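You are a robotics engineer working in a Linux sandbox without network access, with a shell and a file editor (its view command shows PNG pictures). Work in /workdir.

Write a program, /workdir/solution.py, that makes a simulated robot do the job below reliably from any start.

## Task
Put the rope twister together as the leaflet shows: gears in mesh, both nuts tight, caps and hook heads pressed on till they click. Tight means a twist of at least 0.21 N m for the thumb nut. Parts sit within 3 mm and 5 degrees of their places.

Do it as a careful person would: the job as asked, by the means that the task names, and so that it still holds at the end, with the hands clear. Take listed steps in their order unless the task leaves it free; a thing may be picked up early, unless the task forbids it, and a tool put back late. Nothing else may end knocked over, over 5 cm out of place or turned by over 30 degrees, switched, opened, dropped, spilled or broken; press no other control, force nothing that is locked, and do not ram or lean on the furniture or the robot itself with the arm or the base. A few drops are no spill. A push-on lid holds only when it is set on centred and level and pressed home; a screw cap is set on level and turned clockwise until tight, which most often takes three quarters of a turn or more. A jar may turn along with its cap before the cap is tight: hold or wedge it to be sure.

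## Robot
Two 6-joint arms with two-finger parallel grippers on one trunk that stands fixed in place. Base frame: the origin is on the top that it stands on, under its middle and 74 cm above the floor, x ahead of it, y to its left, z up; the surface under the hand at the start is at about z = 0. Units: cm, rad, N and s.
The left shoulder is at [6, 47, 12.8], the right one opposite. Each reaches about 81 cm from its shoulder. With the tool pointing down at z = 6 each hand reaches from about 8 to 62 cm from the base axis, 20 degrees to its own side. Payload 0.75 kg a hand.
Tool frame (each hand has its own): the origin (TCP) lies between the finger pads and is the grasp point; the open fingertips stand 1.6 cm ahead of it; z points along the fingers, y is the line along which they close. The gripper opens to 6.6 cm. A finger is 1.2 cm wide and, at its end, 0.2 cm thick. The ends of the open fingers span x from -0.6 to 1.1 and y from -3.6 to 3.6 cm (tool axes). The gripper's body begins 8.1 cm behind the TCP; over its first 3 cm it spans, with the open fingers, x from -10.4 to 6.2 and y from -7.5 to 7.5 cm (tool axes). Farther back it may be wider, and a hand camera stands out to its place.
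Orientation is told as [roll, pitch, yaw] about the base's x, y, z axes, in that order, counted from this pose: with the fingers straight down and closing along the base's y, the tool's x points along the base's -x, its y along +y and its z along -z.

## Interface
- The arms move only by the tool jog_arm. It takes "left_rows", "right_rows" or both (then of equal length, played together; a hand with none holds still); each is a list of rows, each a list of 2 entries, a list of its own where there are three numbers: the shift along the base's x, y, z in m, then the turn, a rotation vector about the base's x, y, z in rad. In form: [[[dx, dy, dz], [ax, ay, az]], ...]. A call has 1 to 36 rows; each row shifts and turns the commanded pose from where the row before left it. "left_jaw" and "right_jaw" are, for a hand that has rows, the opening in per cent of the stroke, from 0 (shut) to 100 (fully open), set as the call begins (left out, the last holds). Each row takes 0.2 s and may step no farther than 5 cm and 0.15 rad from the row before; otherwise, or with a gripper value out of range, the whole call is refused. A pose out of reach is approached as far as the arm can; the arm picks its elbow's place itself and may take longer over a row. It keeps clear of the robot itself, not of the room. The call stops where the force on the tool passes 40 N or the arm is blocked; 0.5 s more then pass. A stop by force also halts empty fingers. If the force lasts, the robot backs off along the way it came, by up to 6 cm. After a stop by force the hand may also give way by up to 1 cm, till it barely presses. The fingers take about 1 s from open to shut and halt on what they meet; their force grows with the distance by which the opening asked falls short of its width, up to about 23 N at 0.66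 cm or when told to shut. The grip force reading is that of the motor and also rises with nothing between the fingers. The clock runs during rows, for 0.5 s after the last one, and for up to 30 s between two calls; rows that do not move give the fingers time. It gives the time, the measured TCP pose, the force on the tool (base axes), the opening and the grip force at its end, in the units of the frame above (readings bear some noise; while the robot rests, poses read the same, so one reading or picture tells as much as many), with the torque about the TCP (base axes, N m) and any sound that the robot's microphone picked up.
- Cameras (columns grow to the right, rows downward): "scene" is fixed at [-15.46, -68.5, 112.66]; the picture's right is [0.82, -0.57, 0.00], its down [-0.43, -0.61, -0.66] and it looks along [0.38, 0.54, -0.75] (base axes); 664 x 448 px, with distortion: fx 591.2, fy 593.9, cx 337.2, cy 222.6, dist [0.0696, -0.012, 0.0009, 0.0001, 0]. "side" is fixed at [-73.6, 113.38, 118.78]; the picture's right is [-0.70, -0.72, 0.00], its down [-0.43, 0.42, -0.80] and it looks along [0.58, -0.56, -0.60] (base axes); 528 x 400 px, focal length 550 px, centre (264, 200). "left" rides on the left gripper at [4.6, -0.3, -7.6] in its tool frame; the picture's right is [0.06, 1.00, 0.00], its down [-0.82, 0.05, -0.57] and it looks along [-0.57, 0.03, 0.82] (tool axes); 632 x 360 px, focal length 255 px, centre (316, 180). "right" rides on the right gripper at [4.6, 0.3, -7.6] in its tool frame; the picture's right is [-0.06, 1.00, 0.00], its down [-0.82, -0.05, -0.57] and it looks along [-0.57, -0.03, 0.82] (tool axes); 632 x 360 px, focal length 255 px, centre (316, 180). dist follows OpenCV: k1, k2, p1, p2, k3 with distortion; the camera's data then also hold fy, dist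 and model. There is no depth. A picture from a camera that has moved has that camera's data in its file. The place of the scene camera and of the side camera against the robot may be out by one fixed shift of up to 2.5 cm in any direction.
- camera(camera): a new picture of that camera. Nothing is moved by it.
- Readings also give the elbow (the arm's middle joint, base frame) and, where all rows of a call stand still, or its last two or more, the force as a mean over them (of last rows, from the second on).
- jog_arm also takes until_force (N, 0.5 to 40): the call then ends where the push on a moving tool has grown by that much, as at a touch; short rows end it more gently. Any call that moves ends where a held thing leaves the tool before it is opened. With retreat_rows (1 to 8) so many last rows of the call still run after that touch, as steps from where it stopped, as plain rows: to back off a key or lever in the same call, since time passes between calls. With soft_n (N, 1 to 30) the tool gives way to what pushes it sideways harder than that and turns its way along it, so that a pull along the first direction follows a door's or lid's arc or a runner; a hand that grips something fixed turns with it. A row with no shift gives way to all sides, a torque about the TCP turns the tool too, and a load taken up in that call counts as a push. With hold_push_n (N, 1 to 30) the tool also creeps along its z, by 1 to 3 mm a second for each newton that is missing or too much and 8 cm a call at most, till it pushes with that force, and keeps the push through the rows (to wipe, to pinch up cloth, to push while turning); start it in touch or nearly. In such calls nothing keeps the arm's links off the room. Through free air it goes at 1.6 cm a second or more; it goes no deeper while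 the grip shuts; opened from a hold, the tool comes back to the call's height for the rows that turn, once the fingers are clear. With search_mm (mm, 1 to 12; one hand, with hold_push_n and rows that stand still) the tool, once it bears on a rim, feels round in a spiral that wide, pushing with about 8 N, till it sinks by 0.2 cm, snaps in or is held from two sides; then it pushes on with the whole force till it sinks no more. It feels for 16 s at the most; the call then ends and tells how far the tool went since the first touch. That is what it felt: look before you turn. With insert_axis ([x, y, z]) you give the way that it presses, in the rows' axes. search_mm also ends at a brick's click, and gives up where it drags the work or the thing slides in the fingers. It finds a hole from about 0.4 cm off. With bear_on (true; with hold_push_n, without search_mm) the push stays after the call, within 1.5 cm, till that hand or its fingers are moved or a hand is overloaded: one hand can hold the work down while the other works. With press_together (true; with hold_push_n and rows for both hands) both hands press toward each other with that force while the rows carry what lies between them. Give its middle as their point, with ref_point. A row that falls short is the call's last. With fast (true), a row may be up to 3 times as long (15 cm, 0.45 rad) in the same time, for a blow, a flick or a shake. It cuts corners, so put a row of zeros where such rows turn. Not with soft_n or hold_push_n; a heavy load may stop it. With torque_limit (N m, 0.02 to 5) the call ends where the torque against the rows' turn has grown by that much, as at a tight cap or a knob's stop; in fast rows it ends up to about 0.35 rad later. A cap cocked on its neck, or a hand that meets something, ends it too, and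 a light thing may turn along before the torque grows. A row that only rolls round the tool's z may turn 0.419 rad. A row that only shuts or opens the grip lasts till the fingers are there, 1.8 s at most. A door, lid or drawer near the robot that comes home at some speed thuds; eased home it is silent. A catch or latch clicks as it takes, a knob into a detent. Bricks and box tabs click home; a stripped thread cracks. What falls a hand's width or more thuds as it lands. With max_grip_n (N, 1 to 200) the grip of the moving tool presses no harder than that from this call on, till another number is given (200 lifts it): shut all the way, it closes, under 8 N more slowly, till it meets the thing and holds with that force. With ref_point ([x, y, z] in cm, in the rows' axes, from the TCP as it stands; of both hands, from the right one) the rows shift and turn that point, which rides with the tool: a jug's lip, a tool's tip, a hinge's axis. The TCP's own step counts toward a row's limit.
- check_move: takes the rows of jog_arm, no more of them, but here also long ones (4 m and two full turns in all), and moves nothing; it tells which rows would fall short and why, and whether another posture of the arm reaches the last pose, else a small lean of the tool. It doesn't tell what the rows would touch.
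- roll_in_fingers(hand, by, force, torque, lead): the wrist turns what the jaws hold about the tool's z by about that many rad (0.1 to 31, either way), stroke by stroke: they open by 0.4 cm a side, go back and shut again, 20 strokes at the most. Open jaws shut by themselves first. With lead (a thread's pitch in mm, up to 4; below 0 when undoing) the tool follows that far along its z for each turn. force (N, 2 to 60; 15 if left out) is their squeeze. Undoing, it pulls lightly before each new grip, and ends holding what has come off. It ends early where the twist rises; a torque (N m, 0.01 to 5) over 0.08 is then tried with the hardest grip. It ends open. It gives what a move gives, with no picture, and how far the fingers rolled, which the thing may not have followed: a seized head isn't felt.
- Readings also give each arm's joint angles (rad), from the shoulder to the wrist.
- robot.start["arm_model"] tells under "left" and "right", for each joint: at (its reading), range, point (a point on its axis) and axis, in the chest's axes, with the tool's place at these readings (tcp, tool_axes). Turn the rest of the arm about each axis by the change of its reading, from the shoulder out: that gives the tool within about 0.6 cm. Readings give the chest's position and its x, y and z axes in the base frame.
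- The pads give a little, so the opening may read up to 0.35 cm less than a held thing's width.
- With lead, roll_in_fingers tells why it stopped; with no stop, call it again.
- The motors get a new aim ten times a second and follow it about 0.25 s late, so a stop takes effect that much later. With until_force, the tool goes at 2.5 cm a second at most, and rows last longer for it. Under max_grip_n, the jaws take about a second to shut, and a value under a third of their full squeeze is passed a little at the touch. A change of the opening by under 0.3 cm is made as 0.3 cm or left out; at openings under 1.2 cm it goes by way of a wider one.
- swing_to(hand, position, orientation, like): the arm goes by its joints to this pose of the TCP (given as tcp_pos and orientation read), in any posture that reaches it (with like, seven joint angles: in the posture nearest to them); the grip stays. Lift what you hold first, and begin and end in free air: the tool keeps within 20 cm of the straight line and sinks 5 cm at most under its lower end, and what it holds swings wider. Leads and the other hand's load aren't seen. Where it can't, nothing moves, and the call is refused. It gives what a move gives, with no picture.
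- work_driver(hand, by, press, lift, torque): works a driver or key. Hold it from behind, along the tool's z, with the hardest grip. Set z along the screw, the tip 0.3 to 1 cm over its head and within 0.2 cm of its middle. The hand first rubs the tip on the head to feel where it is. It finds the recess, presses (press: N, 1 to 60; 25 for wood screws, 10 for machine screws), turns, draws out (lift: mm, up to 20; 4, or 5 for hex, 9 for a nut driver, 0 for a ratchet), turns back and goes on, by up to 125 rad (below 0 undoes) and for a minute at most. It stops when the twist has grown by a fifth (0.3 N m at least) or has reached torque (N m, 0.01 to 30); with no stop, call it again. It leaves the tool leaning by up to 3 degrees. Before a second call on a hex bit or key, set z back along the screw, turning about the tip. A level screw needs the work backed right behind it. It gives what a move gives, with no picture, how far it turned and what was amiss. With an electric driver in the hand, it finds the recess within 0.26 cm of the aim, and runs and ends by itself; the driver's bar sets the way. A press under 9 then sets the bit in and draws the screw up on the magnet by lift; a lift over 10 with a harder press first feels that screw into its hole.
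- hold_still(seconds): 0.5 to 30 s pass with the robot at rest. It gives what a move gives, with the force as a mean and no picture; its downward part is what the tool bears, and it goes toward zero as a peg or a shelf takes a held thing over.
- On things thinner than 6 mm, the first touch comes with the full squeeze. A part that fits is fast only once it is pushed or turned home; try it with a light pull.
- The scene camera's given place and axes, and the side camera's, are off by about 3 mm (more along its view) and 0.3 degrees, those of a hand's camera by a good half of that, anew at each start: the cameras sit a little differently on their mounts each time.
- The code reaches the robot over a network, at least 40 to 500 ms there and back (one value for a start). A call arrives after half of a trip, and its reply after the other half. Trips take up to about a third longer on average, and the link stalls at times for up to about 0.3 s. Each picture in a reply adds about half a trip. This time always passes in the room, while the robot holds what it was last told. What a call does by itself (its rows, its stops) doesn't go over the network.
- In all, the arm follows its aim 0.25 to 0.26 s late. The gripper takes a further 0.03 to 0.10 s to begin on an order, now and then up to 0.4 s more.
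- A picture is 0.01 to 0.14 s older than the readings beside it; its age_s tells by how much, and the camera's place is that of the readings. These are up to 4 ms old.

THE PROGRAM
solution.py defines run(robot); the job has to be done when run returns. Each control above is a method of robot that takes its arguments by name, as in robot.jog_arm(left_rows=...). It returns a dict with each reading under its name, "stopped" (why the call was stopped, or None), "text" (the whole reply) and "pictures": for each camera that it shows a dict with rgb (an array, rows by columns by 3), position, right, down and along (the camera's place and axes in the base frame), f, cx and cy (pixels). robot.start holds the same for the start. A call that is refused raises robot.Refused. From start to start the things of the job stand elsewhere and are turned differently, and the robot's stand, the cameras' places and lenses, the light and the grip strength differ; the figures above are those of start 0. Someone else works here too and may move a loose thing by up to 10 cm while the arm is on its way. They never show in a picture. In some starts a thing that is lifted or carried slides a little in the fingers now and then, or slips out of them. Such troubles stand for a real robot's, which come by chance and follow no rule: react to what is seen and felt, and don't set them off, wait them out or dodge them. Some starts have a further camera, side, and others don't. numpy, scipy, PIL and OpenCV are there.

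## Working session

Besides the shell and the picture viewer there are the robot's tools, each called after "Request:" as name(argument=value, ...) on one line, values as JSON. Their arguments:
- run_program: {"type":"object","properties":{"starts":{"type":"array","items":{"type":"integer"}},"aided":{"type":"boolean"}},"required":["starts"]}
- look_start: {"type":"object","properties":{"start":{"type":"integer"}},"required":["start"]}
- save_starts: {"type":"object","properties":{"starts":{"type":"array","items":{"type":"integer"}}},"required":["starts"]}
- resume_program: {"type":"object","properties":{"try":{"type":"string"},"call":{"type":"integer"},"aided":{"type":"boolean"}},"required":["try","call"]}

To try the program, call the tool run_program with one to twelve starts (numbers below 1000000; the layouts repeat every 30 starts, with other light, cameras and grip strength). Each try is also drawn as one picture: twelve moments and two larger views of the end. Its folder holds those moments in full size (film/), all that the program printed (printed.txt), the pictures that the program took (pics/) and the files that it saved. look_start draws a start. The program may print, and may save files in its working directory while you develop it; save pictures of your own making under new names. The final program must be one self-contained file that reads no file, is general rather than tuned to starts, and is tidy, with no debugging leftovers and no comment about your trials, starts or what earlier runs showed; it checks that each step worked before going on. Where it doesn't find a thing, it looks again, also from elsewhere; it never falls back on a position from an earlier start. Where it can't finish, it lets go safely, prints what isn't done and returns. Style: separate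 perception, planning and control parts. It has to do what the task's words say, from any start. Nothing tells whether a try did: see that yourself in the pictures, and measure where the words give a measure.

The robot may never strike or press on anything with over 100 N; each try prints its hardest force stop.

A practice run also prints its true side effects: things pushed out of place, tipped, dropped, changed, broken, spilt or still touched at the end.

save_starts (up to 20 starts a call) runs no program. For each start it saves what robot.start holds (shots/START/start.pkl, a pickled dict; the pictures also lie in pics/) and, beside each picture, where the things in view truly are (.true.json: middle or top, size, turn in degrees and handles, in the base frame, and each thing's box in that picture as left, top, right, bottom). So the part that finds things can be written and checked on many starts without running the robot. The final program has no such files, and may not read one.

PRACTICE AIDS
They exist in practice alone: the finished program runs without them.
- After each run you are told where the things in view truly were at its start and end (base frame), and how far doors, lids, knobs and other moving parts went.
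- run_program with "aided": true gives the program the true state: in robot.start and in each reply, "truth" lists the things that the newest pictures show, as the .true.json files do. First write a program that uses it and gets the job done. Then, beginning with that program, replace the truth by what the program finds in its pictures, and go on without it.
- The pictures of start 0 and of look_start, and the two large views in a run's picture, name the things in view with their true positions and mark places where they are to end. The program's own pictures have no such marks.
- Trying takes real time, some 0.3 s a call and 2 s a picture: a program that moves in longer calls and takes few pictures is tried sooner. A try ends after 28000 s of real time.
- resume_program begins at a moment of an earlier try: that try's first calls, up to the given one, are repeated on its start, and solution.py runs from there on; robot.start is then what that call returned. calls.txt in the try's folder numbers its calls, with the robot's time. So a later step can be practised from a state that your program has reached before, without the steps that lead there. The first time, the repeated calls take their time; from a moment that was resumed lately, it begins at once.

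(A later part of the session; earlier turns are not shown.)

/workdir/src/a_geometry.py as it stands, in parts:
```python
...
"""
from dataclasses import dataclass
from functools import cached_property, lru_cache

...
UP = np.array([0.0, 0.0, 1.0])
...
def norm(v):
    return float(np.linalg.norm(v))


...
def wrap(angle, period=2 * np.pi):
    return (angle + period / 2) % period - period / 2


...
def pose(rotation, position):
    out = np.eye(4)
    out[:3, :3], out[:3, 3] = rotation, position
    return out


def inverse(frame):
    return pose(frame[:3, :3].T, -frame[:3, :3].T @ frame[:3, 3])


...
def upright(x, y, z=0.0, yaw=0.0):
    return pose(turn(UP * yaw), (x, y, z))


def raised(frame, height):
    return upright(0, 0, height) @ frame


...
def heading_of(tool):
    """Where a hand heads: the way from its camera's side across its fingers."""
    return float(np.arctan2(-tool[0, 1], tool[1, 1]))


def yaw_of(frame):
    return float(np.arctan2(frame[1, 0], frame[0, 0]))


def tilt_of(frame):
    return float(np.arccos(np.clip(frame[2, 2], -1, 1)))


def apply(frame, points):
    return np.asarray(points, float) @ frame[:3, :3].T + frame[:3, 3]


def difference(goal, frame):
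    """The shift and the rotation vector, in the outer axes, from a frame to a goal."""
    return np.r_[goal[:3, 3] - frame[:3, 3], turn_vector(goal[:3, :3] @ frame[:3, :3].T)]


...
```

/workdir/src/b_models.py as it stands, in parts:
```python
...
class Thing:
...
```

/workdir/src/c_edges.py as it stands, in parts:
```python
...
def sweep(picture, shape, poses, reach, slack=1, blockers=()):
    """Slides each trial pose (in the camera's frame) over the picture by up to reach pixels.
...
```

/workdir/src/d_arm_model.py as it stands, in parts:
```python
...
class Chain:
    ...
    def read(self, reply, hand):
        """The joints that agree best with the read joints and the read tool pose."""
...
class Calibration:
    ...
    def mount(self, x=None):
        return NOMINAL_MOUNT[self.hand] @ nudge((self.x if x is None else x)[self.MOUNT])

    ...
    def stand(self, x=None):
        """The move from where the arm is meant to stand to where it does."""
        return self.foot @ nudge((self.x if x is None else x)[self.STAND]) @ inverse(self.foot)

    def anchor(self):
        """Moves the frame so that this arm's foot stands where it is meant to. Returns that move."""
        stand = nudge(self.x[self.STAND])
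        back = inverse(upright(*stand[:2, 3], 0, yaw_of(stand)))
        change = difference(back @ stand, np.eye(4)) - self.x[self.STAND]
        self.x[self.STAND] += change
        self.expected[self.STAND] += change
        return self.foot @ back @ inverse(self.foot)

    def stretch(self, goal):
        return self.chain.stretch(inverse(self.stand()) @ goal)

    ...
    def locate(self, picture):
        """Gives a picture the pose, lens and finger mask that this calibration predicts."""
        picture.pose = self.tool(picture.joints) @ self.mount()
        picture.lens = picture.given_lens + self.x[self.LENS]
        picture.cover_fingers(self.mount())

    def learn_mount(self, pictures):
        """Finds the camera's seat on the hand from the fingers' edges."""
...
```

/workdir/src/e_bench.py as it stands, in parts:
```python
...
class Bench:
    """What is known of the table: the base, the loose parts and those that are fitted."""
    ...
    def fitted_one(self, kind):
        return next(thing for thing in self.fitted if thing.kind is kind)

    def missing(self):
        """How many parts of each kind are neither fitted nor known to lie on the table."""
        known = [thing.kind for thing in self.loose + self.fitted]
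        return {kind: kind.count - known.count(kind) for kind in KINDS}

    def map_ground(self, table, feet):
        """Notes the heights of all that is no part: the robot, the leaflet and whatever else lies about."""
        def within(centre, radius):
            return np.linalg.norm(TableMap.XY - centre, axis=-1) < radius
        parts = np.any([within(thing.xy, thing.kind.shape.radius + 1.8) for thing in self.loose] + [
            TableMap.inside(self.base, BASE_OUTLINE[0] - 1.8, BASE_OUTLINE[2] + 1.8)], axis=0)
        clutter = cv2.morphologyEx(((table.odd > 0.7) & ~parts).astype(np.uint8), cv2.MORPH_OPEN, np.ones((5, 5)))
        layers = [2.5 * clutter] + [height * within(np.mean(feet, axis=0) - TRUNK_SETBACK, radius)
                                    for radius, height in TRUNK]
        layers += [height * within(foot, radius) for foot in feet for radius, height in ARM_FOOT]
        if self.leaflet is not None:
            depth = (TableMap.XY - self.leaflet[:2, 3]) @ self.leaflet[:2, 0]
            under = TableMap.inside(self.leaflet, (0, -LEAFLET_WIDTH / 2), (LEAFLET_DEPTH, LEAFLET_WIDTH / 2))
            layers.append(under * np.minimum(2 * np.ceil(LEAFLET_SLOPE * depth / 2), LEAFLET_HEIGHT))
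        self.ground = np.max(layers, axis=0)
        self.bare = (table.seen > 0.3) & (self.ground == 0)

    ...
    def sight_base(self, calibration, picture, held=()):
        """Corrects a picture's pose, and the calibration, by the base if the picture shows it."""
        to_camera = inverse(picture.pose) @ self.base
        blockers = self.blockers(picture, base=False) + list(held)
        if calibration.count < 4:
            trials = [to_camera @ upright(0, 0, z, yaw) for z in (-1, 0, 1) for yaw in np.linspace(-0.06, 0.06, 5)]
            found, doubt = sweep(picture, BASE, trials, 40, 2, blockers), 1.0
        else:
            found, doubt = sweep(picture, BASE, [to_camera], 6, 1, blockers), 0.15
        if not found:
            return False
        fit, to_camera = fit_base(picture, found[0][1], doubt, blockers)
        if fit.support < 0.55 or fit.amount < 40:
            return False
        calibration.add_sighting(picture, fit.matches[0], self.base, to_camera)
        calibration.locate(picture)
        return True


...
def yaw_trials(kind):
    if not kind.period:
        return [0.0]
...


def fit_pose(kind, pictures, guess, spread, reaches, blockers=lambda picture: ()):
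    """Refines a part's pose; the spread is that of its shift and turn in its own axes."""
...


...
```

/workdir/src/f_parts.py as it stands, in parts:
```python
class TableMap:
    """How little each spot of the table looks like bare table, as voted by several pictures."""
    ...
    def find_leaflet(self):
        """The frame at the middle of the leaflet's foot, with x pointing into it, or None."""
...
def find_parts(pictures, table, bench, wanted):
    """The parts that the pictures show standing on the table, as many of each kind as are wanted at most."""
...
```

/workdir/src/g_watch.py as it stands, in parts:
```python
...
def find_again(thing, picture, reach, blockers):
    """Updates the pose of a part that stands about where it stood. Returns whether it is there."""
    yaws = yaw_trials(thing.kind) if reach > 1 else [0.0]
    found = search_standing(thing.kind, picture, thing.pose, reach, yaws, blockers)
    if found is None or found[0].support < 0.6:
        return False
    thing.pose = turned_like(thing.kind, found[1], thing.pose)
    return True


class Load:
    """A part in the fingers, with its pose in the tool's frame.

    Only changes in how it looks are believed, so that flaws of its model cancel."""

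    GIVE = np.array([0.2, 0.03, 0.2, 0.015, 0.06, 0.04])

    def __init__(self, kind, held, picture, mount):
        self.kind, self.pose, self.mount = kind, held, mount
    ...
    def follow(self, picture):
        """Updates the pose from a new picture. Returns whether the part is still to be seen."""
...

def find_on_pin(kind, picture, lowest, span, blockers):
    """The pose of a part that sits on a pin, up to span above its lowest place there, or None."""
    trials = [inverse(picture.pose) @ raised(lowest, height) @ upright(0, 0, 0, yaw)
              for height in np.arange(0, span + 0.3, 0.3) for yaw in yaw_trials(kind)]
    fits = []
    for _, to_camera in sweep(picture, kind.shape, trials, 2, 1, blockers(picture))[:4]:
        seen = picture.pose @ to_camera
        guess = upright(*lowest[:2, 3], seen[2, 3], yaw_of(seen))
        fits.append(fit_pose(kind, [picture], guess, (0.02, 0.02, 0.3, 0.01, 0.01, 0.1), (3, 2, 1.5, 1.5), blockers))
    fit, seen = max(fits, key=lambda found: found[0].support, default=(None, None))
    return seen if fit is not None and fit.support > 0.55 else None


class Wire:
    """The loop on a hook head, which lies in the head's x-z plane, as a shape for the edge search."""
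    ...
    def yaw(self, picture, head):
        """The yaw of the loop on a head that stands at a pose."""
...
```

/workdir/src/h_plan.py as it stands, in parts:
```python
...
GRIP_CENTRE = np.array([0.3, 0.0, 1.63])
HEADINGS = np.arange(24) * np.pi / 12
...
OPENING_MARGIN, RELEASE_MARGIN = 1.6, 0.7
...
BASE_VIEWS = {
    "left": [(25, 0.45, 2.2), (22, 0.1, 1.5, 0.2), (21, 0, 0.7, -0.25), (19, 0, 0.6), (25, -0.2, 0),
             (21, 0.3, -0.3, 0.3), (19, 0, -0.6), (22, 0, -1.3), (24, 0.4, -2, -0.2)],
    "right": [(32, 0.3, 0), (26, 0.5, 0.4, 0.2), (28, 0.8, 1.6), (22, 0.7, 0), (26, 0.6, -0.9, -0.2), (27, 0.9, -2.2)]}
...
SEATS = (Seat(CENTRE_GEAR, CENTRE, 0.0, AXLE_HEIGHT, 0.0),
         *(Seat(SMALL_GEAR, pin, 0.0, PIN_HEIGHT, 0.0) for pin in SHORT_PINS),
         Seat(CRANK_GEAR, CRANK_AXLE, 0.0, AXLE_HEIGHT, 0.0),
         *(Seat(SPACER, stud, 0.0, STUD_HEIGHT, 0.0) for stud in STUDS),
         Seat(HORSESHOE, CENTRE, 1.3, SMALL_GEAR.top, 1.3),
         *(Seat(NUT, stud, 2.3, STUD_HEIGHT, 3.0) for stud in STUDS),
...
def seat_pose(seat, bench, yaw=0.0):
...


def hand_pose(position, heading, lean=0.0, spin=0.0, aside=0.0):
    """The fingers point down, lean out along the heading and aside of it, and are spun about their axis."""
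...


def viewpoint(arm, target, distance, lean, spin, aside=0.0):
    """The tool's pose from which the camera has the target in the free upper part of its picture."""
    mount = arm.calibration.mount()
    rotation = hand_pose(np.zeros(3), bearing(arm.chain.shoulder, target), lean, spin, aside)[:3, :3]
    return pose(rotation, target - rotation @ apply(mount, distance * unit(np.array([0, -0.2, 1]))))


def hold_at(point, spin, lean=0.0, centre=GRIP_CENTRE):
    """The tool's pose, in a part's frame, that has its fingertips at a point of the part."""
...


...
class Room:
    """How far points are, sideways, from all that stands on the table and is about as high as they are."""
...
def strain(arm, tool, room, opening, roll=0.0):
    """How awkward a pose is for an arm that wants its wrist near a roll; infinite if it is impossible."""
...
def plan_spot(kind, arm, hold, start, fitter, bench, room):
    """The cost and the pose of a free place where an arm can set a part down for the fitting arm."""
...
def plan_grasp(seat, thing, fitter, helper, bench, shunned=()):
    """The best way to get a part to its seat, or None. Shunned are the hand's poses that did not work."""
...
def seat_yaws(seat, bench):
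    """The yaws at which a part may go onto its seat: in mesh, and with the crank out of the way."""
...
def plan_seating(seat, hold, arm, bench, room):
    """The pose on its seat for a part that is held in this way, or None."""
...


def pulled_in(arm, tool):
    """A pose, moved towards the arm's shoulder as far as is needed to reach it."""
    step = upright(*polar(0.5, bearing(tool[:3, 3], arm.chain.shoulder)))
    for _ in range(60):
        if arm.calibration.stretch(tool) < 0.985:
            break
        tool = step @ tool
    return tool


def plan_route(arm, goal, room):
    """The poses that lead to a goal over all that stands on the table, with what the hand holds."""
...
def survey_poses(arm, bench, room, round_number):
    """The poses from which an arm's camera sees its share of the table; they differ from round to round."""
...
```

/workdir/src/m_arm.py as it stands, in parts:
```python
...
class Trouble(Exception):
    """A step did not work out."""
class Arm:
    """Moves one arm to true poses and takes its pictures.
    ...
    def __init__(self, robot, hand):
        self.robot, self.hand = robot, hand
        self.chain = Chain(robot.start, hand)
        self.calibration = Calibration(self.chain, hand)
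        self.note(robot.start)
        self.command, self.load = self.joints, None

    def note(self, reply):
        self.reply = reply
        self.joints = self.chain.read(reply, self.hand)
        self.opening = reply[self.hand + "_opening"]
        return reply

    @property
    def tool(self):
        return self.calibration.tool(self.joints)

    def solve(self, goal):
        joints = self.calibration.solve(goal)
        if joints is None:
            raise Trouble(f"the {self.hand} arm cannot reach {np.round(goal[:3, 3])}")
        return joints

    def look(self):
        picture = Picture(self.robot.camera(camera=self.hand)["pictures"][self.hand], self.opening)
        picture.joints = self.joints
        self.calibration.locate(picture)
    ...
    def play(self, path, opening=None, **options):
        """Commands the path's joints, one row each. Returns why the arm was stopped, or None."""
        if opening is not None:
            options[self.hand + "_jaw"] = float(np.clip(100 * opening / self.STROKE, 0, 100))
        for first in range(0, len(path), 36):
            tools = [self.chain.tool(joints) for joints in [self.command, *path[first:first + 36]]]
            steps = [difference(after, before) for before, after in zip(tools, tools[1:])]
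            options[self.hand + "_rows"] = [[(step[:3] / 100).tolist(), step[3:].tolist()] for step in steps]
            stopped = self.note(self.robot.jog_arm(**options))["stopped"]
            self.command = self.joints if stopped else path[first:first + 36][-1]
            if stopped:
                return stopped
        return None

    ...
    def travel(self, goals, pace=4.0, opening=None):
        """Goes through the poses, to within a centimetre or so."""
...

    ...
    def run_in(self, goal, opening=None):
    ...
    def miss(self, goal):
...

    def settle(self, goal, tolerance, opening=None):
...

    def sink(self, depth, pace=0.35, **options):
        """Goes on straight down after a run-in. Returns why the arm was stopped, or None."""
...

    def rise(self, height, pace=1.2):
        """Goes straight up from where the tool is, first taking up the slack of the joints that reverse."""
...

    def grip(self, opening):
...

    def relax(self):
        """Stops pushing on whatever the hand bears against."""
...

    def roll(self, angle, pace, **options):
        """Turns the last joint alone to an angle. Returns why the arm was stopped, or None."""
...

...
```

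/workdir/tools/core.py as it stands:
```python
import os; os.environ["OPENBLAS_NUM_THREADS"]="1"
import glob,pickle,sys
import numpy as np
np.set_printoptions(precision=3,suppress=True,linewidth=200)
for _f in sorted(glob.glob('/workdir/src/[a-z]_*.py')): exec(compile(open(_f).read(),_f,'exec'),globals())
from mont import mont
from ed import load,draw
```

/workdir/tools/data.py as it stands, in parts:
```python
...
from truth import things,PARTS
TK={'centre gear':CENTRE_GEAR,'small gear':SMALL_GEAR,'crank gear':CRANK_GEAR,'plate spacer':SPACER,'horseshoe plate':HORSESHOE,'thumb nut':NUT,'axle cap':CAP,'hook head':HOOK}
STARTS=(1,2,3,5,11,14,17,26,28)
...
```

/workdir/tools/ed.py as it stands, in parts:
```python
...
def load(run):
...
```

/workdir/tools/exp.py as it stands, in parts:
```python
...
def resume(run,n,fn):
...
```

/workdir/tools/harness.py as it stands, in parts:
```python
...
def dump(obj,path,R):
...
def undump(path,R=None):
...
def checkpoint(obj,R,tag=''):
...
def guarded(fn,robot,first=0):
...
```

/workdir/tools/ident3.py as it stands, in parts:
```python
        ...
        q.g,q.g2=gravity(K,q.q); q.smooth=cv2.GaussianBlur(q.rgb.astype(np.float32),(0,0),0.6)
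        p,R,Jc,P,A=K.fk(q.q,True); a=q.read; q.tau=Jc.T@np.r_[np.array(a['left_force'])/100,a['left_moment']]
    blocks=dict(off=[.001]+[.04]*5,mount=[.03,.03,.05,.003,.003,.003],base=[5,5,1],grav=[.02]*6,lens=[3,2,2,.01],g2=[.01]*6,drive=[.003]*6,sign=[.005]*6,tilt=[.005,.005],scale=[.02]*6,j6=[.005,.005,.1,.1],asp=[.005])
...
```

```bash
cd /workdir; python3 - <<'E'
p='src/m_arm.py'; s=open(p).read()
s=s.replace('''
    @property
    def heard_click(self):
        return any(word in line for line in self.reply["text"].splitlines() if "heard" in line
                   for word in ("snap", "click"))
''','')
s=s.replace('''        self.opening = reply[self.hand + "_opening"]
''','''        self.opening = reply[self.hand + "_opening"]
        self.clicks += bool(re.search("heard:.*(snap|click)", reply["text"]))
''')
s=s.replace('''        self.note(robot.start)
        self.command, self.load = self.joints, None
''','''        self.load, self.clicks = None, 0
        self.note(robot.start)
        self.command = self.joints
''')
s=s.replace('''            stopped = self.note(self.robot.jog_arm(**options))["stopped"]
''','''            try:
                stopped = self.note(self.robot.jog_arm(**options))["stopped"]
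            except self.robot.Refused as refusal:
                raise Trouble(f"a move of the {self.hand} arm was refused") from refusal
''')
open(p,'w').write(s)
p='src/a_geometry.py'; s=open(p).read()
s=s.replace("from dataclasses import dataclass\n","import re\nfrom dataclasses import dataclass\n")
open(p,'w').write(s)
p='src/h_plan.py'; s=open(p).read()
s=s.replace('''def viewpoint(''','''PARKS = {"left": hand_pose([28, 40, 22], -0.2), "right": hand_pose([30, -36, 22], 0.4)}
FINGER_VIEWS = {"left": hand_pose([24, 24, 22], -0.9), "right": hand_pose([24, -12, 22], 1.0)}
BASE_SEARCH = [(33, 15, 0), (34, 26, 0), (34, 4, 0), (22, 20, 0), (22, 6, 0)]


def viewpoint(''')
s=s.replace('''def pulled_in(''','''def plan_hover(seat, height, arm, bench, room, opening, headings=HEADINGS, roll=0.0):
    """The easiest upright pose of the hand with its fingertips at a height over a part's foot when it is home."""
    tools = [seat_pose(seat, bench) @ hold_at(UP * height, heading) for heading in headings]
    return min(tools, key=lambda tool: strain(arm, tool, room, opening, roll))


def pulled_in(''')
open(p,'w').write(s)
E
cat > src/p_control.py <<'E'


# ======================================================================================
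# Control: handling things
# ======================================================================================

class Handler:
    """Finds the parts, picks them up and sets them down, with one arm at work at a time."""

    def __init__(self, robot):
        self.fitter, self.helper = Arm(robot, "left"), Arm(robot, "right")
        self.bench = Bench()
        self.working, self.surveys, self.outdated = None, 0, True

    def look(self, arm):
        picture = arm.look()
        held = [(arm.load.kind.bulk, inverse(arm.load.mount) @ arm.load.pose)] if arm.load else []
        self.bench.sight_base(arm.calibration, picture, held)
        return picture

    def move(self, arm, goal, opening=None):
        if self.working not in (None, arm):
            self.park(self.working)
        self.working = arm
        arm.travel(plan_route(arm, pulled_in(arm, goal), Room(self.bench)), opening=opening)

    def park(self, arm):
        self.move(arm, PARKS[arm.hand])
        self.working = None

    def find_mount(self, arm):
        for turned in (0.0, -0.8, 0.8):
            arm.travel([FINGER_VIEWS[arm.hand] @ upright(0, 0, 0, turned)])
            pictures = []
            for opening in (1.2, 3.0, arm.STROKE):
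                arm.grip(opening)
                pictures.append(arm.look())
            if arm.calibration.learn_mount(pictures):
                return
        raise Trouble(f"the {arm.hand} camera does not show its fingers")

    def find_base(self, arm):
        for spot in BASE_SEARCH:
            arm.travel([viewpoint(arm, np.array(spot), 32, 0.6, 2.5)])
            if self.bench.find_base(arm.calibration, arm.look()):
                return
        raise Trouble("the base is not to be seen")

    def calibrate(self, arm):
        """Learns an arm's errors from pictures of the base, and returns these."""
        self.find_mount(arm)
        if self.bench.base is None:
            self.find_base(arm)
        pictures = []
        for view in BASE_VIEWS[arm.hand]:
            tool = viewpoint(arm, apply(self.bench.base, [2, 0, 0]), *view)
            if arm.calibration.solve(tool) is not None:
                arm.travel([tool])
                pictures.append(self.look(arm))
        if arm.calibration.count < 3:
            raise Trouble(f"the {arm.hand} camera cannot make out the base")
        if arm is self.fitter:
            self.bench.base = arm.calibration.anchor() @ self.bench.base
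        arm.travel([pulled_in(arm, raised(arm.tool, 6)), PARKS[arm.hand]])
        return [(arm, picture) for picture in pictures]

    def prepare(self):
        self.helper.travel([PARKS[self.helper.hand]])
        self.survey(self.calibrate(self.fitter) + self.calibrate(self.helper))

    def survey(self, taken=()):
        """Looks the whole table over for the parts that are still to be fitted."""
        bench, taken = self.bench, list(taken)
        for arm in (self.helper, self.fitter):
            for tool in survey_poses(arm, bench, Room(bench), self.surveys):
                self.move(arm, tool, arm.STROKE)
                taken.append((arm, self.look(arm)))
        for arm, picture in taken:
            arm.calibration.locate(picture)
        bench.take_stock([picture for _, picture in taken],
                         [arm.calibration.footing() for arm in (self.fitter, self.helper)])
        self.surveys, self.outdated = self.surveys + 1, False

    def lose(self, thing=None):
        if thing in self.bench.loose:
            self.bench.loose.remove(thing)
        self.outdated = True
        return Trouble("a part is not where it should be")

    def watch_load(self, arm):
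        """Takes a picture, and makes sure of the part in the fingers and of how it sits."""
        picture = self.look(arm)
        if not arm.holds(arm.load.kind) or not arm.load.follow(picture):
            raise self.lose()
        return picture

    def pick(self, grasp):
        """Picks a part up. Returns False, with nothing touched, if it has moved so that the grasp is in doubt."""
        thing, arm, kind = grasp.thing, grasp.arm, grasp.thing.kind
        planned, clear = thing.pose, kind.top - kind.grip[2] + 1.0
        self.move(arm, raised(planned @ grasp.hold, clear + 4), kind.width + OPENING_MARGIN)
        if not find_again(thing, self.look(arm), 3.0, self.bench.blockers):
            raise self.lose(thing)
        if norm(difference(thing.pose, planned) * (1, 1, 0, 0, 0, 4)) > 1.2:
            return False
        arm.run_in(raised(thing.pose @ grasp.hold, clear))
        above = self.look(arm)
        if not find_again(thing, above, 0.8, self.bench.blockers):
            raise self.lose(thing)
        if arm.miss(raised(thing.pose @ grasp.hold, clear)) > 0.15:
            arm.settle(raised(thing.pose @ grasp.hold, clear), 0.15)
        stopped = arm.sink(arm.tool[2, 3] - (thing.pose @ grasp.hold)[2, 3], 0.6)
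        fit, thing.pose = fit_pose(kind, [above, self.look(arm)], thing.pose, (0.3, 0.3, 0.1, 0.003, 0.003, 0.1),
                                   (4, 3, 2, 1.5, 1.5), self.bench.blockers)
        if fit.support < 0.5:
            raise self.lose(thing)
        if stopped or norm(difference(thing.pose @ grasp.hold, arm.tool)[:3] * (1, 1, 1.5)) > 0.6:
            raise Trouble(f"the fingers did not get round the {kind.name}")
        arm.grip(0)
        if not arm.holds(kind):
            raise Trouble(f"the fingers did not close on the {kind.name}")
        picture = self.look(arm)
        arm.load = Load(kind, inverse(arm.tool) @ pinched(thing, arm.tool, picture), picture, arm.calibration.mount())
        self.bench.loose.remove(thing)
        arm.rise(4)
        return True

    def let_go(self, arm, height=5.0):
        arm.relax()
        arm.grip(arm.opening + RELEASE_MARGIN + 0.15)
        arm.load = None
        arm.rise(height)

    def set_down(self, arm, spot):
        self.move(arm, raised(spot, 4) @ inverse(arm.load.pose))
        self.watch_load(arm)
        arm.run_in(raised(spot, 1.2) @ inverse(arm.load.pose))
        arm.sink(arm.held[2, 3] + 0.25)
        self.bench.loose.append(Thing(arm.load.kind, upright(*arm.held[:2, 3], 0, yaw_of(arm.held))))
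        self.let_go(arm)

    def fetch(self, seat, shunned):
        """Gets a part for a seat into the fitting hand, by way of a free spot if it lies awkwardly."""
        for _ in range(6):
            if self.outdated or not any(thing.kind is seat.kind for thing in self.bench.loose):
                self.survey()
            options = [plan_grasp(seat, thing, self.fitter, self.helper, self.bench, shunned)
                       for thing in self.bench.loose if thing.kind is seat.kind]
            grasp = min(filter(None, options), key=lambda option: option.cost, default=None)
            if grasp is None:
                self.outdated = True
                raise Trouble(f"no {seat.kind.name} is to be seen within reach")
            try:
                picked = self.pick(grasp)
            except Trouble:
                shunned += [grasp.thing.pose @ grasp.hold] * (not self.outdated)
                raise
            if picked and grasp.spot is None:
                return
            if picked:
                self.set_down(grasp.arm, grasp.spot)
        raise Trouble(f"the {seat.kind.name} could not be brought to the fitting hand")

    def free_hand(self):
        """Leaves the working hand open and in the air, and what it held on the table."""
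        arm = self.working
        if arm is None:
            return
        if arm.load and arm.holds(arm.load.kind):
            arm.relax()
            arm.rise(5)
            hold = inverse(arm.load.pose)
            spot = plan_spot(arm.load.kind, arm, hold, arm.tool[:2, 3], self.fitter, self.bench, Room(self.bench))[1]
            if spot is not None:
                try:
                    return self.set_down(arm, spot)
                except Trouble:
                    self.outdated = True
        self.let_go(arm)


# ======================================================================================
# Control: the assembly
# ======================================================================================

class Assembler(Handler):
    """Puts the parts on their seats and fastens them."""

    ATTEMPTS = 10
    FEELERS = ((0, 0), (0, 0), (0.12, 0), (-0.12, 0), (0, 0.12), (0, -0.12))
    ROLL, NUT_OPENING, TIGHT = 2.8, 4.5, 0.28

    def height(self):
        """The height of the held part's foot over the base's top."""
        return self.fitter.held[2, 3] - BASE_TOP

    def aim(self, seat, former=None):
        """The pose on its seat for the part as it is held now, turned like a former aim if there is one."""
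        if former is not None and seat.kind.teeth and seat.kind is not CENTRE_GEAR:
            yaws = seat_yaws(seat, self.bench)
            return seat_pose(seat, self.bench, yaws[np.argmin(np.abs(wrap(yaws - yaw_of(former))))])
        target = former
        if target is None:
            target = plan_seating(seat, inverse(self.fitter.load.pose), self.fitter, self.bench, Room(self.bench))
        if target is None:
            raise Trouble(f"the {seat.kind.name} sits too badly in the fingers")
        return target

    def line_up(self, seat, target, feeler):
        """Brings the held part right over its pin, by sight. Returns the aim."""
        arm = self.fitter
        for tries, gap in enumerate((1.5, 0.5, 0.5, 0.5, 0.5, 0.5)):
            over = upright(*feeler, seat.entry - seat.home + gap)
            arm.run_in(over @ target @ inverse(arm.load.pose))
            picture = self.watch_load(arm)
            if seat.kind in (SMALL_GEAR, CRANK_GEAR):
                follow_turn(self.bench.fitted_one(CENTRE_GEAR), picture, arm.load, self.bench)
            target = self.aim(seat, target)
            error = difference(over @ target, arm.held)
            if tries and max(norm(error[:2]), 4 * norm(error[3:])) < 0.06 + 0.015 * tries:
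                break
        return target

    def lower(self, seat):
        """Slides the held part down its pin in stages. Returns whether it went all the way."""
        stages = [level for level in (seat.entry - 0.8, 0.5 * bool(seat.kind.teeth)) if level > seat.rest + 0.4]
        for level, slack in [(level, 0.4) for level in stages] + [(seat.rest - 0.3, 0.55)]:
            if self.fitter.sink(self.height() - level) or self.height() > level + slack:
                return False
        return True

    def put_on(self, seat, shunned):
        """Puts a part on its pin and lets go. Returns whether it needs no further fastening."""
        arm = self.fitter
        self.fetch(seat, shunned)
        target = self.aim(seat)
        self.move(arm, raised(target, seat.entry - seat.home + 3.6) @ inverse(arm.load.pose))
        for feeler in self.FEELERS:
            target = self.line_up(seat, target, feeler)
            if self.lower(seat):
                break
            arm.relax()
            arm.rise(max(seat.entry + 1.5 - self.height(), 0.5))
        else:
            raise Trouble(f"the {seat.kind.name} does not go onto its pin")
        fast = seat.rest == seat.home or seat.kind is CAP and self.press()
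        if seat.kind is NUT:
            arm.roll(-self.ROLL, 0.25, torque_limit=0.12)
        self.let_go(arm)
        return fast

    def press(self):
        """Pushes down harder and harder until something clicks. Returns whether it did."""
        arm, before = self.fitter, self.fitter.clicks
        for _ in range(12):
            if arm.sink(0.5) or arm.clicks > before:
                break
        return arm.clicks > before

    def press_on(self, seat, head, picture):
        """Presses a cap or a hook head home with the fingertips, which take a head's loop between them."""
        arm, top = self.fitter, head[2, 3] - BASE_TOP - seat.home + seat.kind.shape.height
        headings = Wire().yaw(picture, head) + np.array([0, np.pi]) if seat.kind is HOOK else HEADINGS
        over = plan_hover(seat, top + 2.7, arm, self.bench, Room(self.bench), 1.5, headings)
        self.move(arm, raised(over, 2), 1.5)
        arm.settle(over, 0.1)
        arm.sink(2.3)
        arm.grip(0)
        clicked = arm.opening < 0.6 and self.press()
        arm.relax()
        arm.grip(1.5)
        arm.rise(4)
        return clicked

    def tighten(self):
        """Turns on in small steps. Returns whether the twist reached that of a tight nut."""
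        arm, twists = self.fitter, [0.0]
        while len(twists) < 12 and arm.command[5] > -self.ROLL - 0.15 and sorted(twists)[-2:][0] < self.TIGHT:
            arm.roll(arm.command[5] - 0.03, 0.015)
            twists.append(arm.twist)
        return sorted(twists)[-2:][0] >= self.TIGHT

    def screw_on(self, seat):
        """Turns a nut down its stud, stroke by stroke. Returns whether it got tight."""
        arm, tight = self.fitter, False
        spot = seat_pose(seat, self.bench)[:3, 3] + UP * (NUT.grip[2] + GRIP_CENTRE[2])
        arm.grip(self.NUT_OPENING)
        for _ in range(12):
            arm.roll(self.ROLL, 0.4)
            goal = hand_pose(spot, heading_of(arm.tool))
            if arm.tool[2, 3] > spot[2] + 2:
                arm.settle(raised(goal, 2.8), 0.15)
                arm.sink(2.8, 0.6)
            if arm.miss(goal) > 0.17:
                arm.settle(goal, 0.17)
            arm.grip(0)
            if not arm.holds(NUT):
                raise Trouble("the fingers did not close on the thumb nut")
            tight = bool(arm.roll(-self.ROLL, 0.2, torque_limit=0.12)) and self.tighten()
            arm.relax()
            arm.grip(self.NUT_OPENING)
            if tight:
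                break
        arm.rise(5)
        return tight

    def inspect(self, seat):
        """The pose of the part on a seat's pin, or None, and the picture that shows it."""
        arm, lowest = self.fitter, seat_pose(seat, self.bench)
        if self.working is not arm or not sees_from_above(arm, seat.kind, lowest):
            over = plan_hover(seat, seat.kind.top + 3, arm, self.bench, Room(self.bench), arm.STROKE)
            self.move(arm, over, arm.STROKE)
        picture = self.look(arm)
        return find_on_pin(seat.kind, picture, lowest, seat.entry - seat.home, self.bench.blockers), picture

    def fill(self, seat):
        """Works on a seat until a picture shows its part home."""
        seen, picture, shunned, last = None, None, [], None
        for _ in range(self.ATTEMPTS):
            try:
                if seen is None:
                    fast = self.put_on(seat, shunned)
                else:
                    fast = self.screw_on(seat) if seat.kind is NUT else self.press_on(seat, seen, picture)
            except Trouble as trouble:
                fast, last = seat.rest == seat.home, trouble
                self.free_hand()
            seen, picture = self.inspect(seat)
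            height = None if seen is None else seen[2, 3] - BASE_TOP
            if seen is None:
                self.outdated |= self.bench.missing()[seat.kind] > 0 and last is None
            elif fast and height < seat.home + 0.3:
                return self.bench.fitted.append(Thing(seat.kind, seat_pose(seat, self.bench, yaw_of(seen))))
            elif seat.rest == seat.home or height > seat.rest + 0.5:
                self.bench.loose.append(Thing(seat.kind, seen))
                seen = None
        raise Trouble(f"the {seat.kind.name} would not go home" + (f" ({last})" if last else ""))

    def assemble(self):
        self.prepare()
        for seat in SEATS:
            self.fill(seat)

    def withdraw(self):
        if self.working is not None:
            self.park(self.working)


def run(robot):
    assembler = Assembler(robot)
    try:
        assembler.assemble()
    except Trouble as trouble:
        undone = [seat.kind.name for seat in SEATS[len(assembler.bench.fitted):]]
        print(f"Stopped: {trouble}. Not fitted: {', '.join(undone)}.")
        assembler.free_hand()
    assembler.withdraw()
E
python3 - <<'E'
p='/workdir/src/m_arm.py'; s=open(p).read()
s+='''
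    def holds(self, kind):
        return -0.4 < self.opening - kind.width < 0.2
'''
open(p,'w').write(s)
p='/workdir/src/d_arm_model.py'; s=open(p).read()
s=s.replace('''    def anchor(self):''','''    def footing(self):
        return (self.stand() @ self.foot)[:2, 3]

    def anchor(self):''')
s=s.replace('''        self.expected[self.STAND] += change
        return self.foot @ back @ inverse(self.foot)
''','''        self.expected[self.STAND] += change
        move = self.foot @ back @ inverse(self.foot)
        self.sightings = [(joints, loads, move @ seen, *rest) for joints, loads, seen, *rest in self.sightings]
        return move
''')
open(p,'w').write(s)
p='/workdir/src/e_bench.py'; s=open(p).read()
s=s.replace('''    def map_ground(''','''    def take_stock(self, pictures, feet):
        """Finds the loose parts and the obstacles anew."""
        table, self.loose = TableMap(pictures, self.base), []
        if self.leaflet is None:
            self.leaflet = table.find_leaflet()
        self.loose = find_parts(pictures, table, self, self.missing())
        self.map_ground(table, feet)

    def map_ground(''')
s=s.replace("found, doubt = sweep(picture, BASE, trials, 40, 2, blockers), 1.0","found, doubt = sweep(picture, BASE, trials, 40 + 30 * (calibration.count == 0), 2, blockers), 1.0")
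s=s.replace("np.linspace(-0.06, 0.06, 5)]","np.linspace(-0.12, 0.12, 9)]")
open(p,'w').write(s)
p='/workdir/src/g_watch.py'; s=open(p).read()
s=s.replace('''class Load:''','''def pinched(thing, tool, picture):
    """The pose of a part that the fingers have just closed on, and so pushed to their middle."""
    kind = thing.kind
    aside = (inverse(tool) @ thing.pose @ np.r_[kind.grip, 1])[1] * tool[:2, 1]
    guesses = [upright(*-aside) @ thing.pose @ upright(0, 0, 0, yaw) for yaw in (yaw_trials(kind) if kind is NUT else [0])]
    fits = [fit_pose(kind, [picture], guess, (0.2, 0.2, 0.03, 0.003, 0.003, 0.06), (6, 4, 3, 2, 1.5, 1.5))
            for guess in guesses]
    return max(fits, key=lambda found: found[0].support)[1]


class Load:''')
s=s.replace('''def find_on_pin(''','''def follow_turn(gear, picture, load, bench):
    """Updates the yaw of a fitted gear."""
    def blockers(view):
        return bench.blockers(view, gear) + [(load.kind.shape, inverse(load.mount) @ load.pose)]
    fits = [fit_pose(gear.kind, [picture], gear.pose @ upright(0, 0, 0, share * gear.kind.period),
                     (0.03, 0.03, 0.03, 0.003, 0.003, 0.05), (3, 2, 1.5), blockers) for share in (0, -0.25, 0.25, 0.5)]
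    fit, seen = max(fits, key=lambda found: found[0].support)
    if fit.support > 0.6 and fit.amount > 25:
        gear.pose = upright(*gear.pose[:3, 3], yaw_of(seen))


def sees_from_above(arm, kind, placed):
    """Whether a hand is close above a part's grip, where its camera has the part in view."""
    x, y, z = apply(inverse(arm.tool), apply(placed, [0, 0, kind.grip[2]]))
    return np.hypot(x, y) < 1 + norm(kind.grip[:2]) and 5 < z < 12 and arm.opening > kind.width - 0.6


def find_on_pin(''')
open(p,'w').write(s)
E
```

```text
(no output)
```

```bash
cd /workdir; cat > tools/trace.py <<'E'
from harness import *
import functools
TN={'spacer':'plate spacer'}
def fmt(T): return '[%.2f %.2f %.2f] yaw %.0f tilt %.1f'%(*T[:3,3],np.degrees(yaw_of(T)),np.degrees(tilt_of(T)))
def mm(e): return '(%s|%s)'%(' '.join('%.1f'%(10*v) for v in e[:3]),' '.join('%.0f'%(1e3*v) for v in e[3:]))
def instrument(R):
    def truth(kind,T):
        c=[t for t in (R.truth or []) if t['name']==TN.get(kind.name,kind.name)]
        if not c: return ''
        t=min(c,key=lambda t:norm(np.array(t['centre'][:2])-T[:2,3])); return 'TRUE %s yaw %s tilt %s'%(t['centre'],t.get('yaw'),t.get('tilt'))
    def wrap_(owner,name,after=None,before=None):
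        f=owner[name] if isinstance(owner,dict) else getattr(owner,name)
        @functools.wraps(f)
        def g(*a,**k):
            b=before(*a,**k) if before else None
            r=f(*a,**k)
            if after: after(r,b,*a,**k)
            return r
        if isinstance(owner,dict): owner[name]=g
        else: setattr(owner,name,g)
    G=vars(core); S=R.say; R.events=[]
    def ev(tag,**k): R.events.append(dict(tag=tag,n=R.n,truth=R.truth,**k))
    def tinit(s,*a): Exception.__init__(s,*a); S('!! TROUBLE',*a)
    Trouble.__init__=tinit
    wrap_(G,'search_standing',after=lambda r,b,*a,**k:setattr(R,'sup',r[0].support if r else 0))
    wrap_(G,'find_again',before=lambda t,*a:t.pose,after=lambda r,b,t,p,*a:(S('  again',r,'%.2f'%R.sup,fmt(t.pose),mm(difference(t.pose,b)),truth(t.kind,t.pose)),ev('again',kind=t.kind.name,pose=t.pose,ok=r)))
    wrap_(G,'pinched',after=lambda r,b,t,tool,p:(S('  pinched',mm(difference(r,t.pose))),ev('pinched',kind=t.kind.name,pose=r,before=t.pose,tool=tool)))
    wrap_(Load,'__init__',after=lambda r,b,s,*a:S('  load %.2f'%s.support,s.pose[:3,3].round(2),'bias',mm(difference(s.look,s.pose))))
    wrap_(Load,'fit',after=lambda r,b,s,*a:setattr(R,'sup',r[0]))
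    wrap_(Load,'follow',before=lambda s,p:s.pose,after=lambda r,b,s,p:(S('  follow',r,'%.2f'%R.sup,mm(difference(s.pose,b)),fmt(p.pose@inverse(s.mount)@s.pose),truth(s.kind,p.pose@inverse(s.mount)@s.pose)),ev('follow',kind=s.kind.name,pose=p.pose@inverse(s.mount)@s.pose,ok=r)))
    wrap_(Bench,'sight_base',before=lambda s,c,p,*a:p.pose,after=lambda r,b,s,c,p,*a:r and S('  sight',p.hand[0],mm(difference(p.pose,b))))
    wrap_(Bench,'take_stock',after=lambda r,b,s,*a:S('STOCK missing',{k.name:n for k,n in s.missing().items() if n},'leaflet',s.leaflet is not None and s.leaflet[:2,3],' '.join('%s%s'%(t.kind.name[:2],t.xy.round().astype(int)) for t in s.loose)))
    wrap_(Handler,'pick',before=lambda s,g:S('PICK',g.thing.kind.name,g.arm.hand,fmt(g.thing.pose),'lean %.2f cost %.1f'%(tilt_of(-g.hold),g.cost),'' if g.spot is None else 'spot '+fmt(g.spot)))
    wrap_(Handler,'set_down',before=lambda s,a,spot:S('SETDOWN',fmt(spot)))
    wrap_(Assembler,'line_up',after=lambda r,b,s,seat,t,f:S('  lined',f,mm(difference(s.fitter.held,raised(r,seat.entry-seat.home+.5)))) or setattr(R,'target',r))
    wrap_(Assembler,'lower',after=lambda r,b,s,seat:S('LOWER',seat.kind.name,r,'h %.2f'%(s.height()-seat.rest),mm(difference(s.fitter.held,R.target))))
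    wrap_(Assembler,'press',after=lambda r,b,s:S('PRESS',r,s.fitter.reply['left_force']))
    wrap_(Wire,'yaw',after=lambda r,b,s,p,h:S('  wire %.0f'%np.degrees(r),truth(HOOK,h)))
    def rolled(r,b,s,*a,**k):
        S('  roll J6 %.2f twist %.2f op %.2f'%(s.joints[5],s.twist,s.opening),'lag %.0f'%(1e3*(s.command[5]-s.joints[5])))
        if getattr(R,'peek',0) and (r or abs(a[1])<.1): R.camera(camera='scene'); S('    ',truth(NUT,s.tool))
    wrap_(Arm,'roll',after=rolled)
    wrap_(Assembler,'tighten',after=lambda r,b,s:S('TIGHTEN',r))
    wrap_(G,'fit_pose',after=lambda r,b,*a,**k:setattr(R,'sup2',r[0].support))
    wrap_(Assembler,'inspect',after=lambda r,b,s,seat:(S('INSPECT',seat.kind.name,'none' if r[0] is None else 'h %.2f tilt %.1f'%(r[0][2,3]-BASE_TOP-seat.home,np.degrees(tilt_of(r[0]))),'%.2f'%R.sup2,truth(seat.kind,seat_pose(seat,s.bench))),ev('inspect',kind=seat.kind.name,pose=r[0],base=s.bench.base,seat=SEATS.index(seat))))
    wrap_(Assembler,'fill',after=lambda r,b,s,seat:checkpoint(s,R,'filled %d %s'%(len(s.bench.fitted),seat.kind.name)))
    wrap_(Assembler,'prepare',after=lambda r,b,s:checkpoint(s,R,'prepared'))
def traced(resume=None,peek=0,upto=None):
    def go(robot):
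        def main(R):
            instrument(R); R.peek=peek
            if upto: core.SEATS=SEATS[:upto]
            if resume:
                a=undump('/workdir/runs/%s/ck/%d.pkl'%resume,R); core.Assembler=lambda robot:a
                a.assemble=lambda:[a.fill(seat) for seat in core.SEATS[len(a.bench.fitted):]]
                a.__class__.__getstate__=lambda s:{k:v for k,v in s.__dict__.items() if k!='assemble'}
                import builtins
            try: core.run(R)
            finally: pickle.dump(R.events,open('events.pkl','wb'))
        guarded(main,robot,resume[1] if resume else 0)
    return go
E
sed -i "s/            if resume:\n//" tools/trace.py
python3 - <<'E'
p='/workdir/tools/trace.py'; s=open(p).read()
s=s.replace("""                a=undump('/workdir/runs/%s/ck/%d.pkl'%resume,R); core.Assembler=lambda robot:a
                a.assemble=lambda:[a.fill(seat) for seat in core.SEATS[len(a.bench.fitted):]]
                a.__class__.__getstate__=lambda s:{k:v for k,v in s.__dict__.items() if k!='assemble'}
                import builtins
""","""                a=undump('/workdir/runs/%s/ck/%d.pkl'%resume,R)
                Assembler.__init__=lambda s,robot:s.__dict__.update(a.__dict__)
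                Assembler.assemble=lambda s:[s.fill(seat) for seat in core.SEATS[len(s.bench.fitted):]]
""")
open(p,'w').write(s)
E
mv tools/trace.py tools/tracing.py
cat > solution.py <<'E'
import sys; sys.path.insert(0,'/workdir/tools')
from tracing import traced
run=traced(peek=1)
E
cat > tools/st.sh <<'E'
#!/bin/bash
# status of a batch: st.sh NNN
cd /workdir/runs; for d in $1_*; do echo "$d: $(grep -c '^#' $d/log.txt) calls; $(grep '== checkpoint' $d/log.txt | tail -1 | cut -d' ' -f3-) ; troubles $(grep -c '!!' $d/log.txt) lowerfail $(grep -c 'LOWER.*False' $d/log.txt) stocks $(grep -c STOCK $d/log.txt) $(grep -c Traceback $d/log.txt | sed 's/^0$//')"; done
E
chmod +x tools/st.sh; cd tools; python3 -c "
import tracing"; python3 -m pyflakes --version
```

```text
python3.13: No module named pyflakes
```

Request:
run_program(starts=[1,2,3], aided=true)

```text
start 1: the program ran to its end; ended at 1402 s after 778 calls; force stops 0; side effects: none; picture: runs/022_start1/film.png
truly, at the start (base frame, cm): centre gear middle [9.1, 31.9, 1.7], turned 10.0 degrees; crank gear middle [19.0, 0.1, 3.2], turned -120.0 degrees; horseshoe plate middle [42.1, 45.4, 0.5], turned -106.0 degrees; small gear middle [43.9, 0.2, 2.0], turned 75.0 degrees; small gear middle [31.5, -12.1, 2.0], turned -67.0 degrees; small gear middle [33.8, 3.3, 2.0], turned -42.0 degrees; plate spacer middle [22.2, 21.2, 0.7], turned -10.0 degrees; plate spacer middle [18.9, 34.9, 0.7], turned 23.0 degrees; hook head middle [48.4, 9.5, 2.1], turned -65.0 degrees; hook head middle [46.6, 30.5, 2.1], turned 14.0 degrees; hook head middle [14.8, 20.0, 2.1], turned 106.0 degrees; thumb nut middle [17.1, 13.3, 0.9], turned -42.0 degrees; axle cap middle [22.1, 15.3, 0.8], turned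 1.0 degrees; thumb nut middle [29.3, -4.6, 0.9], turned -51.0 degrees; axle cap middle [45.5, 25.4, 0.8], turned 40.0 degrees; dowel blank middle [47.0, -47.7, 2.8], turned -90.0 degrees
truly, at the end (base frame, cm): centre gear middle [34.5, 19.8, 3.5], turned 88.0 degrees; crank gear middle [34.4, 12.6, 5.0], turned -99.0 degrees; horseshoe plate middle [34.5, 20.8, 3.6], turned -90.0 degrees; small gear middle [30.0, 17.2, 3.8], turned 61.0 degrees; small gear middle [34.5, 25.0, 3.8], turned -69.0 degrees; small gear middle [39.0, 17.2, 3.8], turned -44.0 degrees; hook head middle [30.0, 17.2, 6.7], turned -89.0 degrees; hook head middle [34.5, 25.0, 6.6], turned 68.0 degrees; hook head middle [39.0, 17.2, 6.6], turned 169.0 degrees; thumb nut middle [39.0, 22.3, 5.0], turned 110.0 degrees; axle cap middle [34.5, 19.8, 6.1], turned -30.0 degrees; thumb nut middle [30.0, 22.3, 5.0], turned 98.0 degrees; axle cap middle [34.5, 12.9, 6.1], turned -79.0 degrees; guide bridge middle [31.5, -25.8, 1.1], turned -90.0 degrees; grooved backer middle [44.5, -26.0, 1.5], turned -90.0 degrees; dowel blank middle [47.0, -47.7, 2.8], turned -90.0 degrees

start 2: the program ran to its end; ended at 1329 s after 805 calls; force stops 0; side effects: none; picture: runs/022_start2/film.png
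truly, at the start (base frame, cm): centre gear middle [33.9, 30.4, 1.7], turned -162.0 degrees; crank gear middle [25.2, -8.1, 3.2], turned 63.0 degrees; horseshoe plate middle [22.3, 44.8, 0.5], turned 170.0 degrees; small gear middle [39.6, -19.6, 2.0], turned 120.0 degrees; small gear middle [26.2, -17.9, 2.0], turned 79.0 degrees; small gear middle [18.7, 18.4, 2.0], turned -93.0 degrees; plate spacer middle [46.6, 15.4, 0.7], turned 2.0 degrees; plate spacer middle [22.8, 32.6, 0.7], turned -170.0 degrees; hook head middle [47.6, 33.9, 2.1], turned -161.0 degrees; hook head middle [44.8, -5.5, 2.1], turned -146.0 degrees; hook head middle [23.7, 23.2, 2.1], turned 96.0 degrees; thumb nut middle [15.8, 0.7, 0.9], turned 97.0 degrees; axle cap middle [24.7, -0.3, 0.8], turned 138.0 degrees; thumb nut middle [46.8, -15.2, 0.9], turned 23.0 degrees; axle cap middle [34.7, -6.1, 0.8], turned -8.0 degrees; rope twister leaflet middle [61.7, 12.8, 13.3], turned -90.0 degrees
truly, at the end (base frame, cm): centre gear middle [34.5, 14.7, 3.5], turned -104.0 degrees; crank gear middle [34.4, 7.6, 5.0], turned -108.0 degrees; horseshoe plate middle [34.5, 15.8, 3.6], turned -90.0 degrees; small gear middle [30.0, 12.2, 3.8], turned 81.0 degrees; small gear middle [34.5, 20.0, 3.8], turned -166.0 degrees; small gear middle [39.0, 12.2, 3.8], turned -149.0 degrees; plate spacer middle [39.0, 17.3, 2.4], turned 85.0 degrees; hook head middle [34.5, 20.0, 6.6], turned -35.0 degrees; hook head middle [30.0, 12.2, 6.6], turned -170.0 degrees; hook head middle [39.0, 12.2, 6.7], turned 100.0 degrees; thumb nut middle [39.0, 17.4, 5.0], turned -105.0 degrees; axle cap middle [34.5, 14.8, 6.1], turned 169.0 degrees; thumb nut middle [30.0, 17.4, 5.0], turned -11.0 degrees; axle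 cap middle [34.5, 8.0, 6.1], turned 158.0 degrees; guide bridge middle [31.5, -30.7, 1.1], turned -90.0 degrees; grooved backer middle [44.5, -31.0, 1.5], turned -90.0 degrees

start 3: the program ran to its end; ended at 1008 s after 576 calls; force stops 3, the hardest at 52 N; side effects: none; picture: runs/022_start3/film.png
truly, at the start (base frame, cm): centre gear middle [2.2, 32.9, 1.7], turned -110.0 degrees; crank gear middle [17.6, -1.3, 3.2], turned -166.0 degrees; horseshoe plate middle [29.8, 49.8, 0.5], turned -142.0 degrees; small gear middle [14.5, 10.5, 2.0], turned 75.0 degrees; small gear middle [39.5, 2.0, 2.0], turned 94.0 degrees; small gear middle [27.6, -10.9, 2.0], turned -167.0 degrees; plate spacer middle [33.1, 31.4, 0.7], turned 29.0 degrees; plate spacer middle [13.3, 33.9, 0.7], turned 126.0 degrees; hook head middle [20.2, 12.0, 2.1], turned -43.0 degrees; hook head middle [20.5, 32.5, 2.1], turned -165.0 degrees; hook head middle [38.7, -10.4, 2.1], turned 96.0 degrees; thumb nut middle [14.8, 17.9, 0.9], turned -124.0 degrees; axle cap middle [26.5, 32.9, 0.8], turned 153.0 degrees; thumb nut middle [17.8, -17.0, 0.9], turned -44.0 degrees; axle cap middle [51.9, -9.2, 0.8], turned -38.0 degrees; dowel blank middle [42.0, -47.7, 2.8], turned -90.0 degrees
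truly, at the end (base frame, cm): centre gear middle [29.5, 19.7, 3.5], turned -92.0 degrees; crank gear middle [29.6, 12.6, 5.0], turned -77.0 degrees; horseshoe plate middle [29.8, 49.8, 0.5], turned -142.0 degrees; small gear middle [34.0, 17.1, 3.8], turned 86.0 degrees; small gear middle [29.5, 24.9, 3.8], turned 116.0 degrees; small gear middle [25.0, 17.2, 3.8], turned -169.0 degrees; plate spacer middle [25.6, 25.5, 2.7], turned -153.0 degrees; plate spacer middle [33.9, 22.3, 2.5], turned 36.0 degrees; hook head middle [20.2, 12.0, 2.1], turned -43.0 degrees; hook head middle [20.5, 32.5, 2.1], turned -165.0 degrees; hook head middle [38.7, -10.4, 2.1], turned 96.0 degrees; thumb nut middle [14.8, 17.9, 0.9], turned -124.0 degrees; axle cap middle [26.5, 32.9, 0.8], turned 153.0 degrees; thumb nut middle [17.8, -17.0, 0.9], turned -44.0 degrees; axle cap middle [51.9, -9.2, 0.8], turned -38.0 degrees; guide bridge middle [26.5, -25.8, 1.1], turned -90.0 degrees
Stopped: the spacer would not go home (the right arm was stopped on its way). Not fitted: spacer, horseshoe plate, thumb nut, thumb nut, axle cap, axle cap, hook head, hook head, hook head.
```

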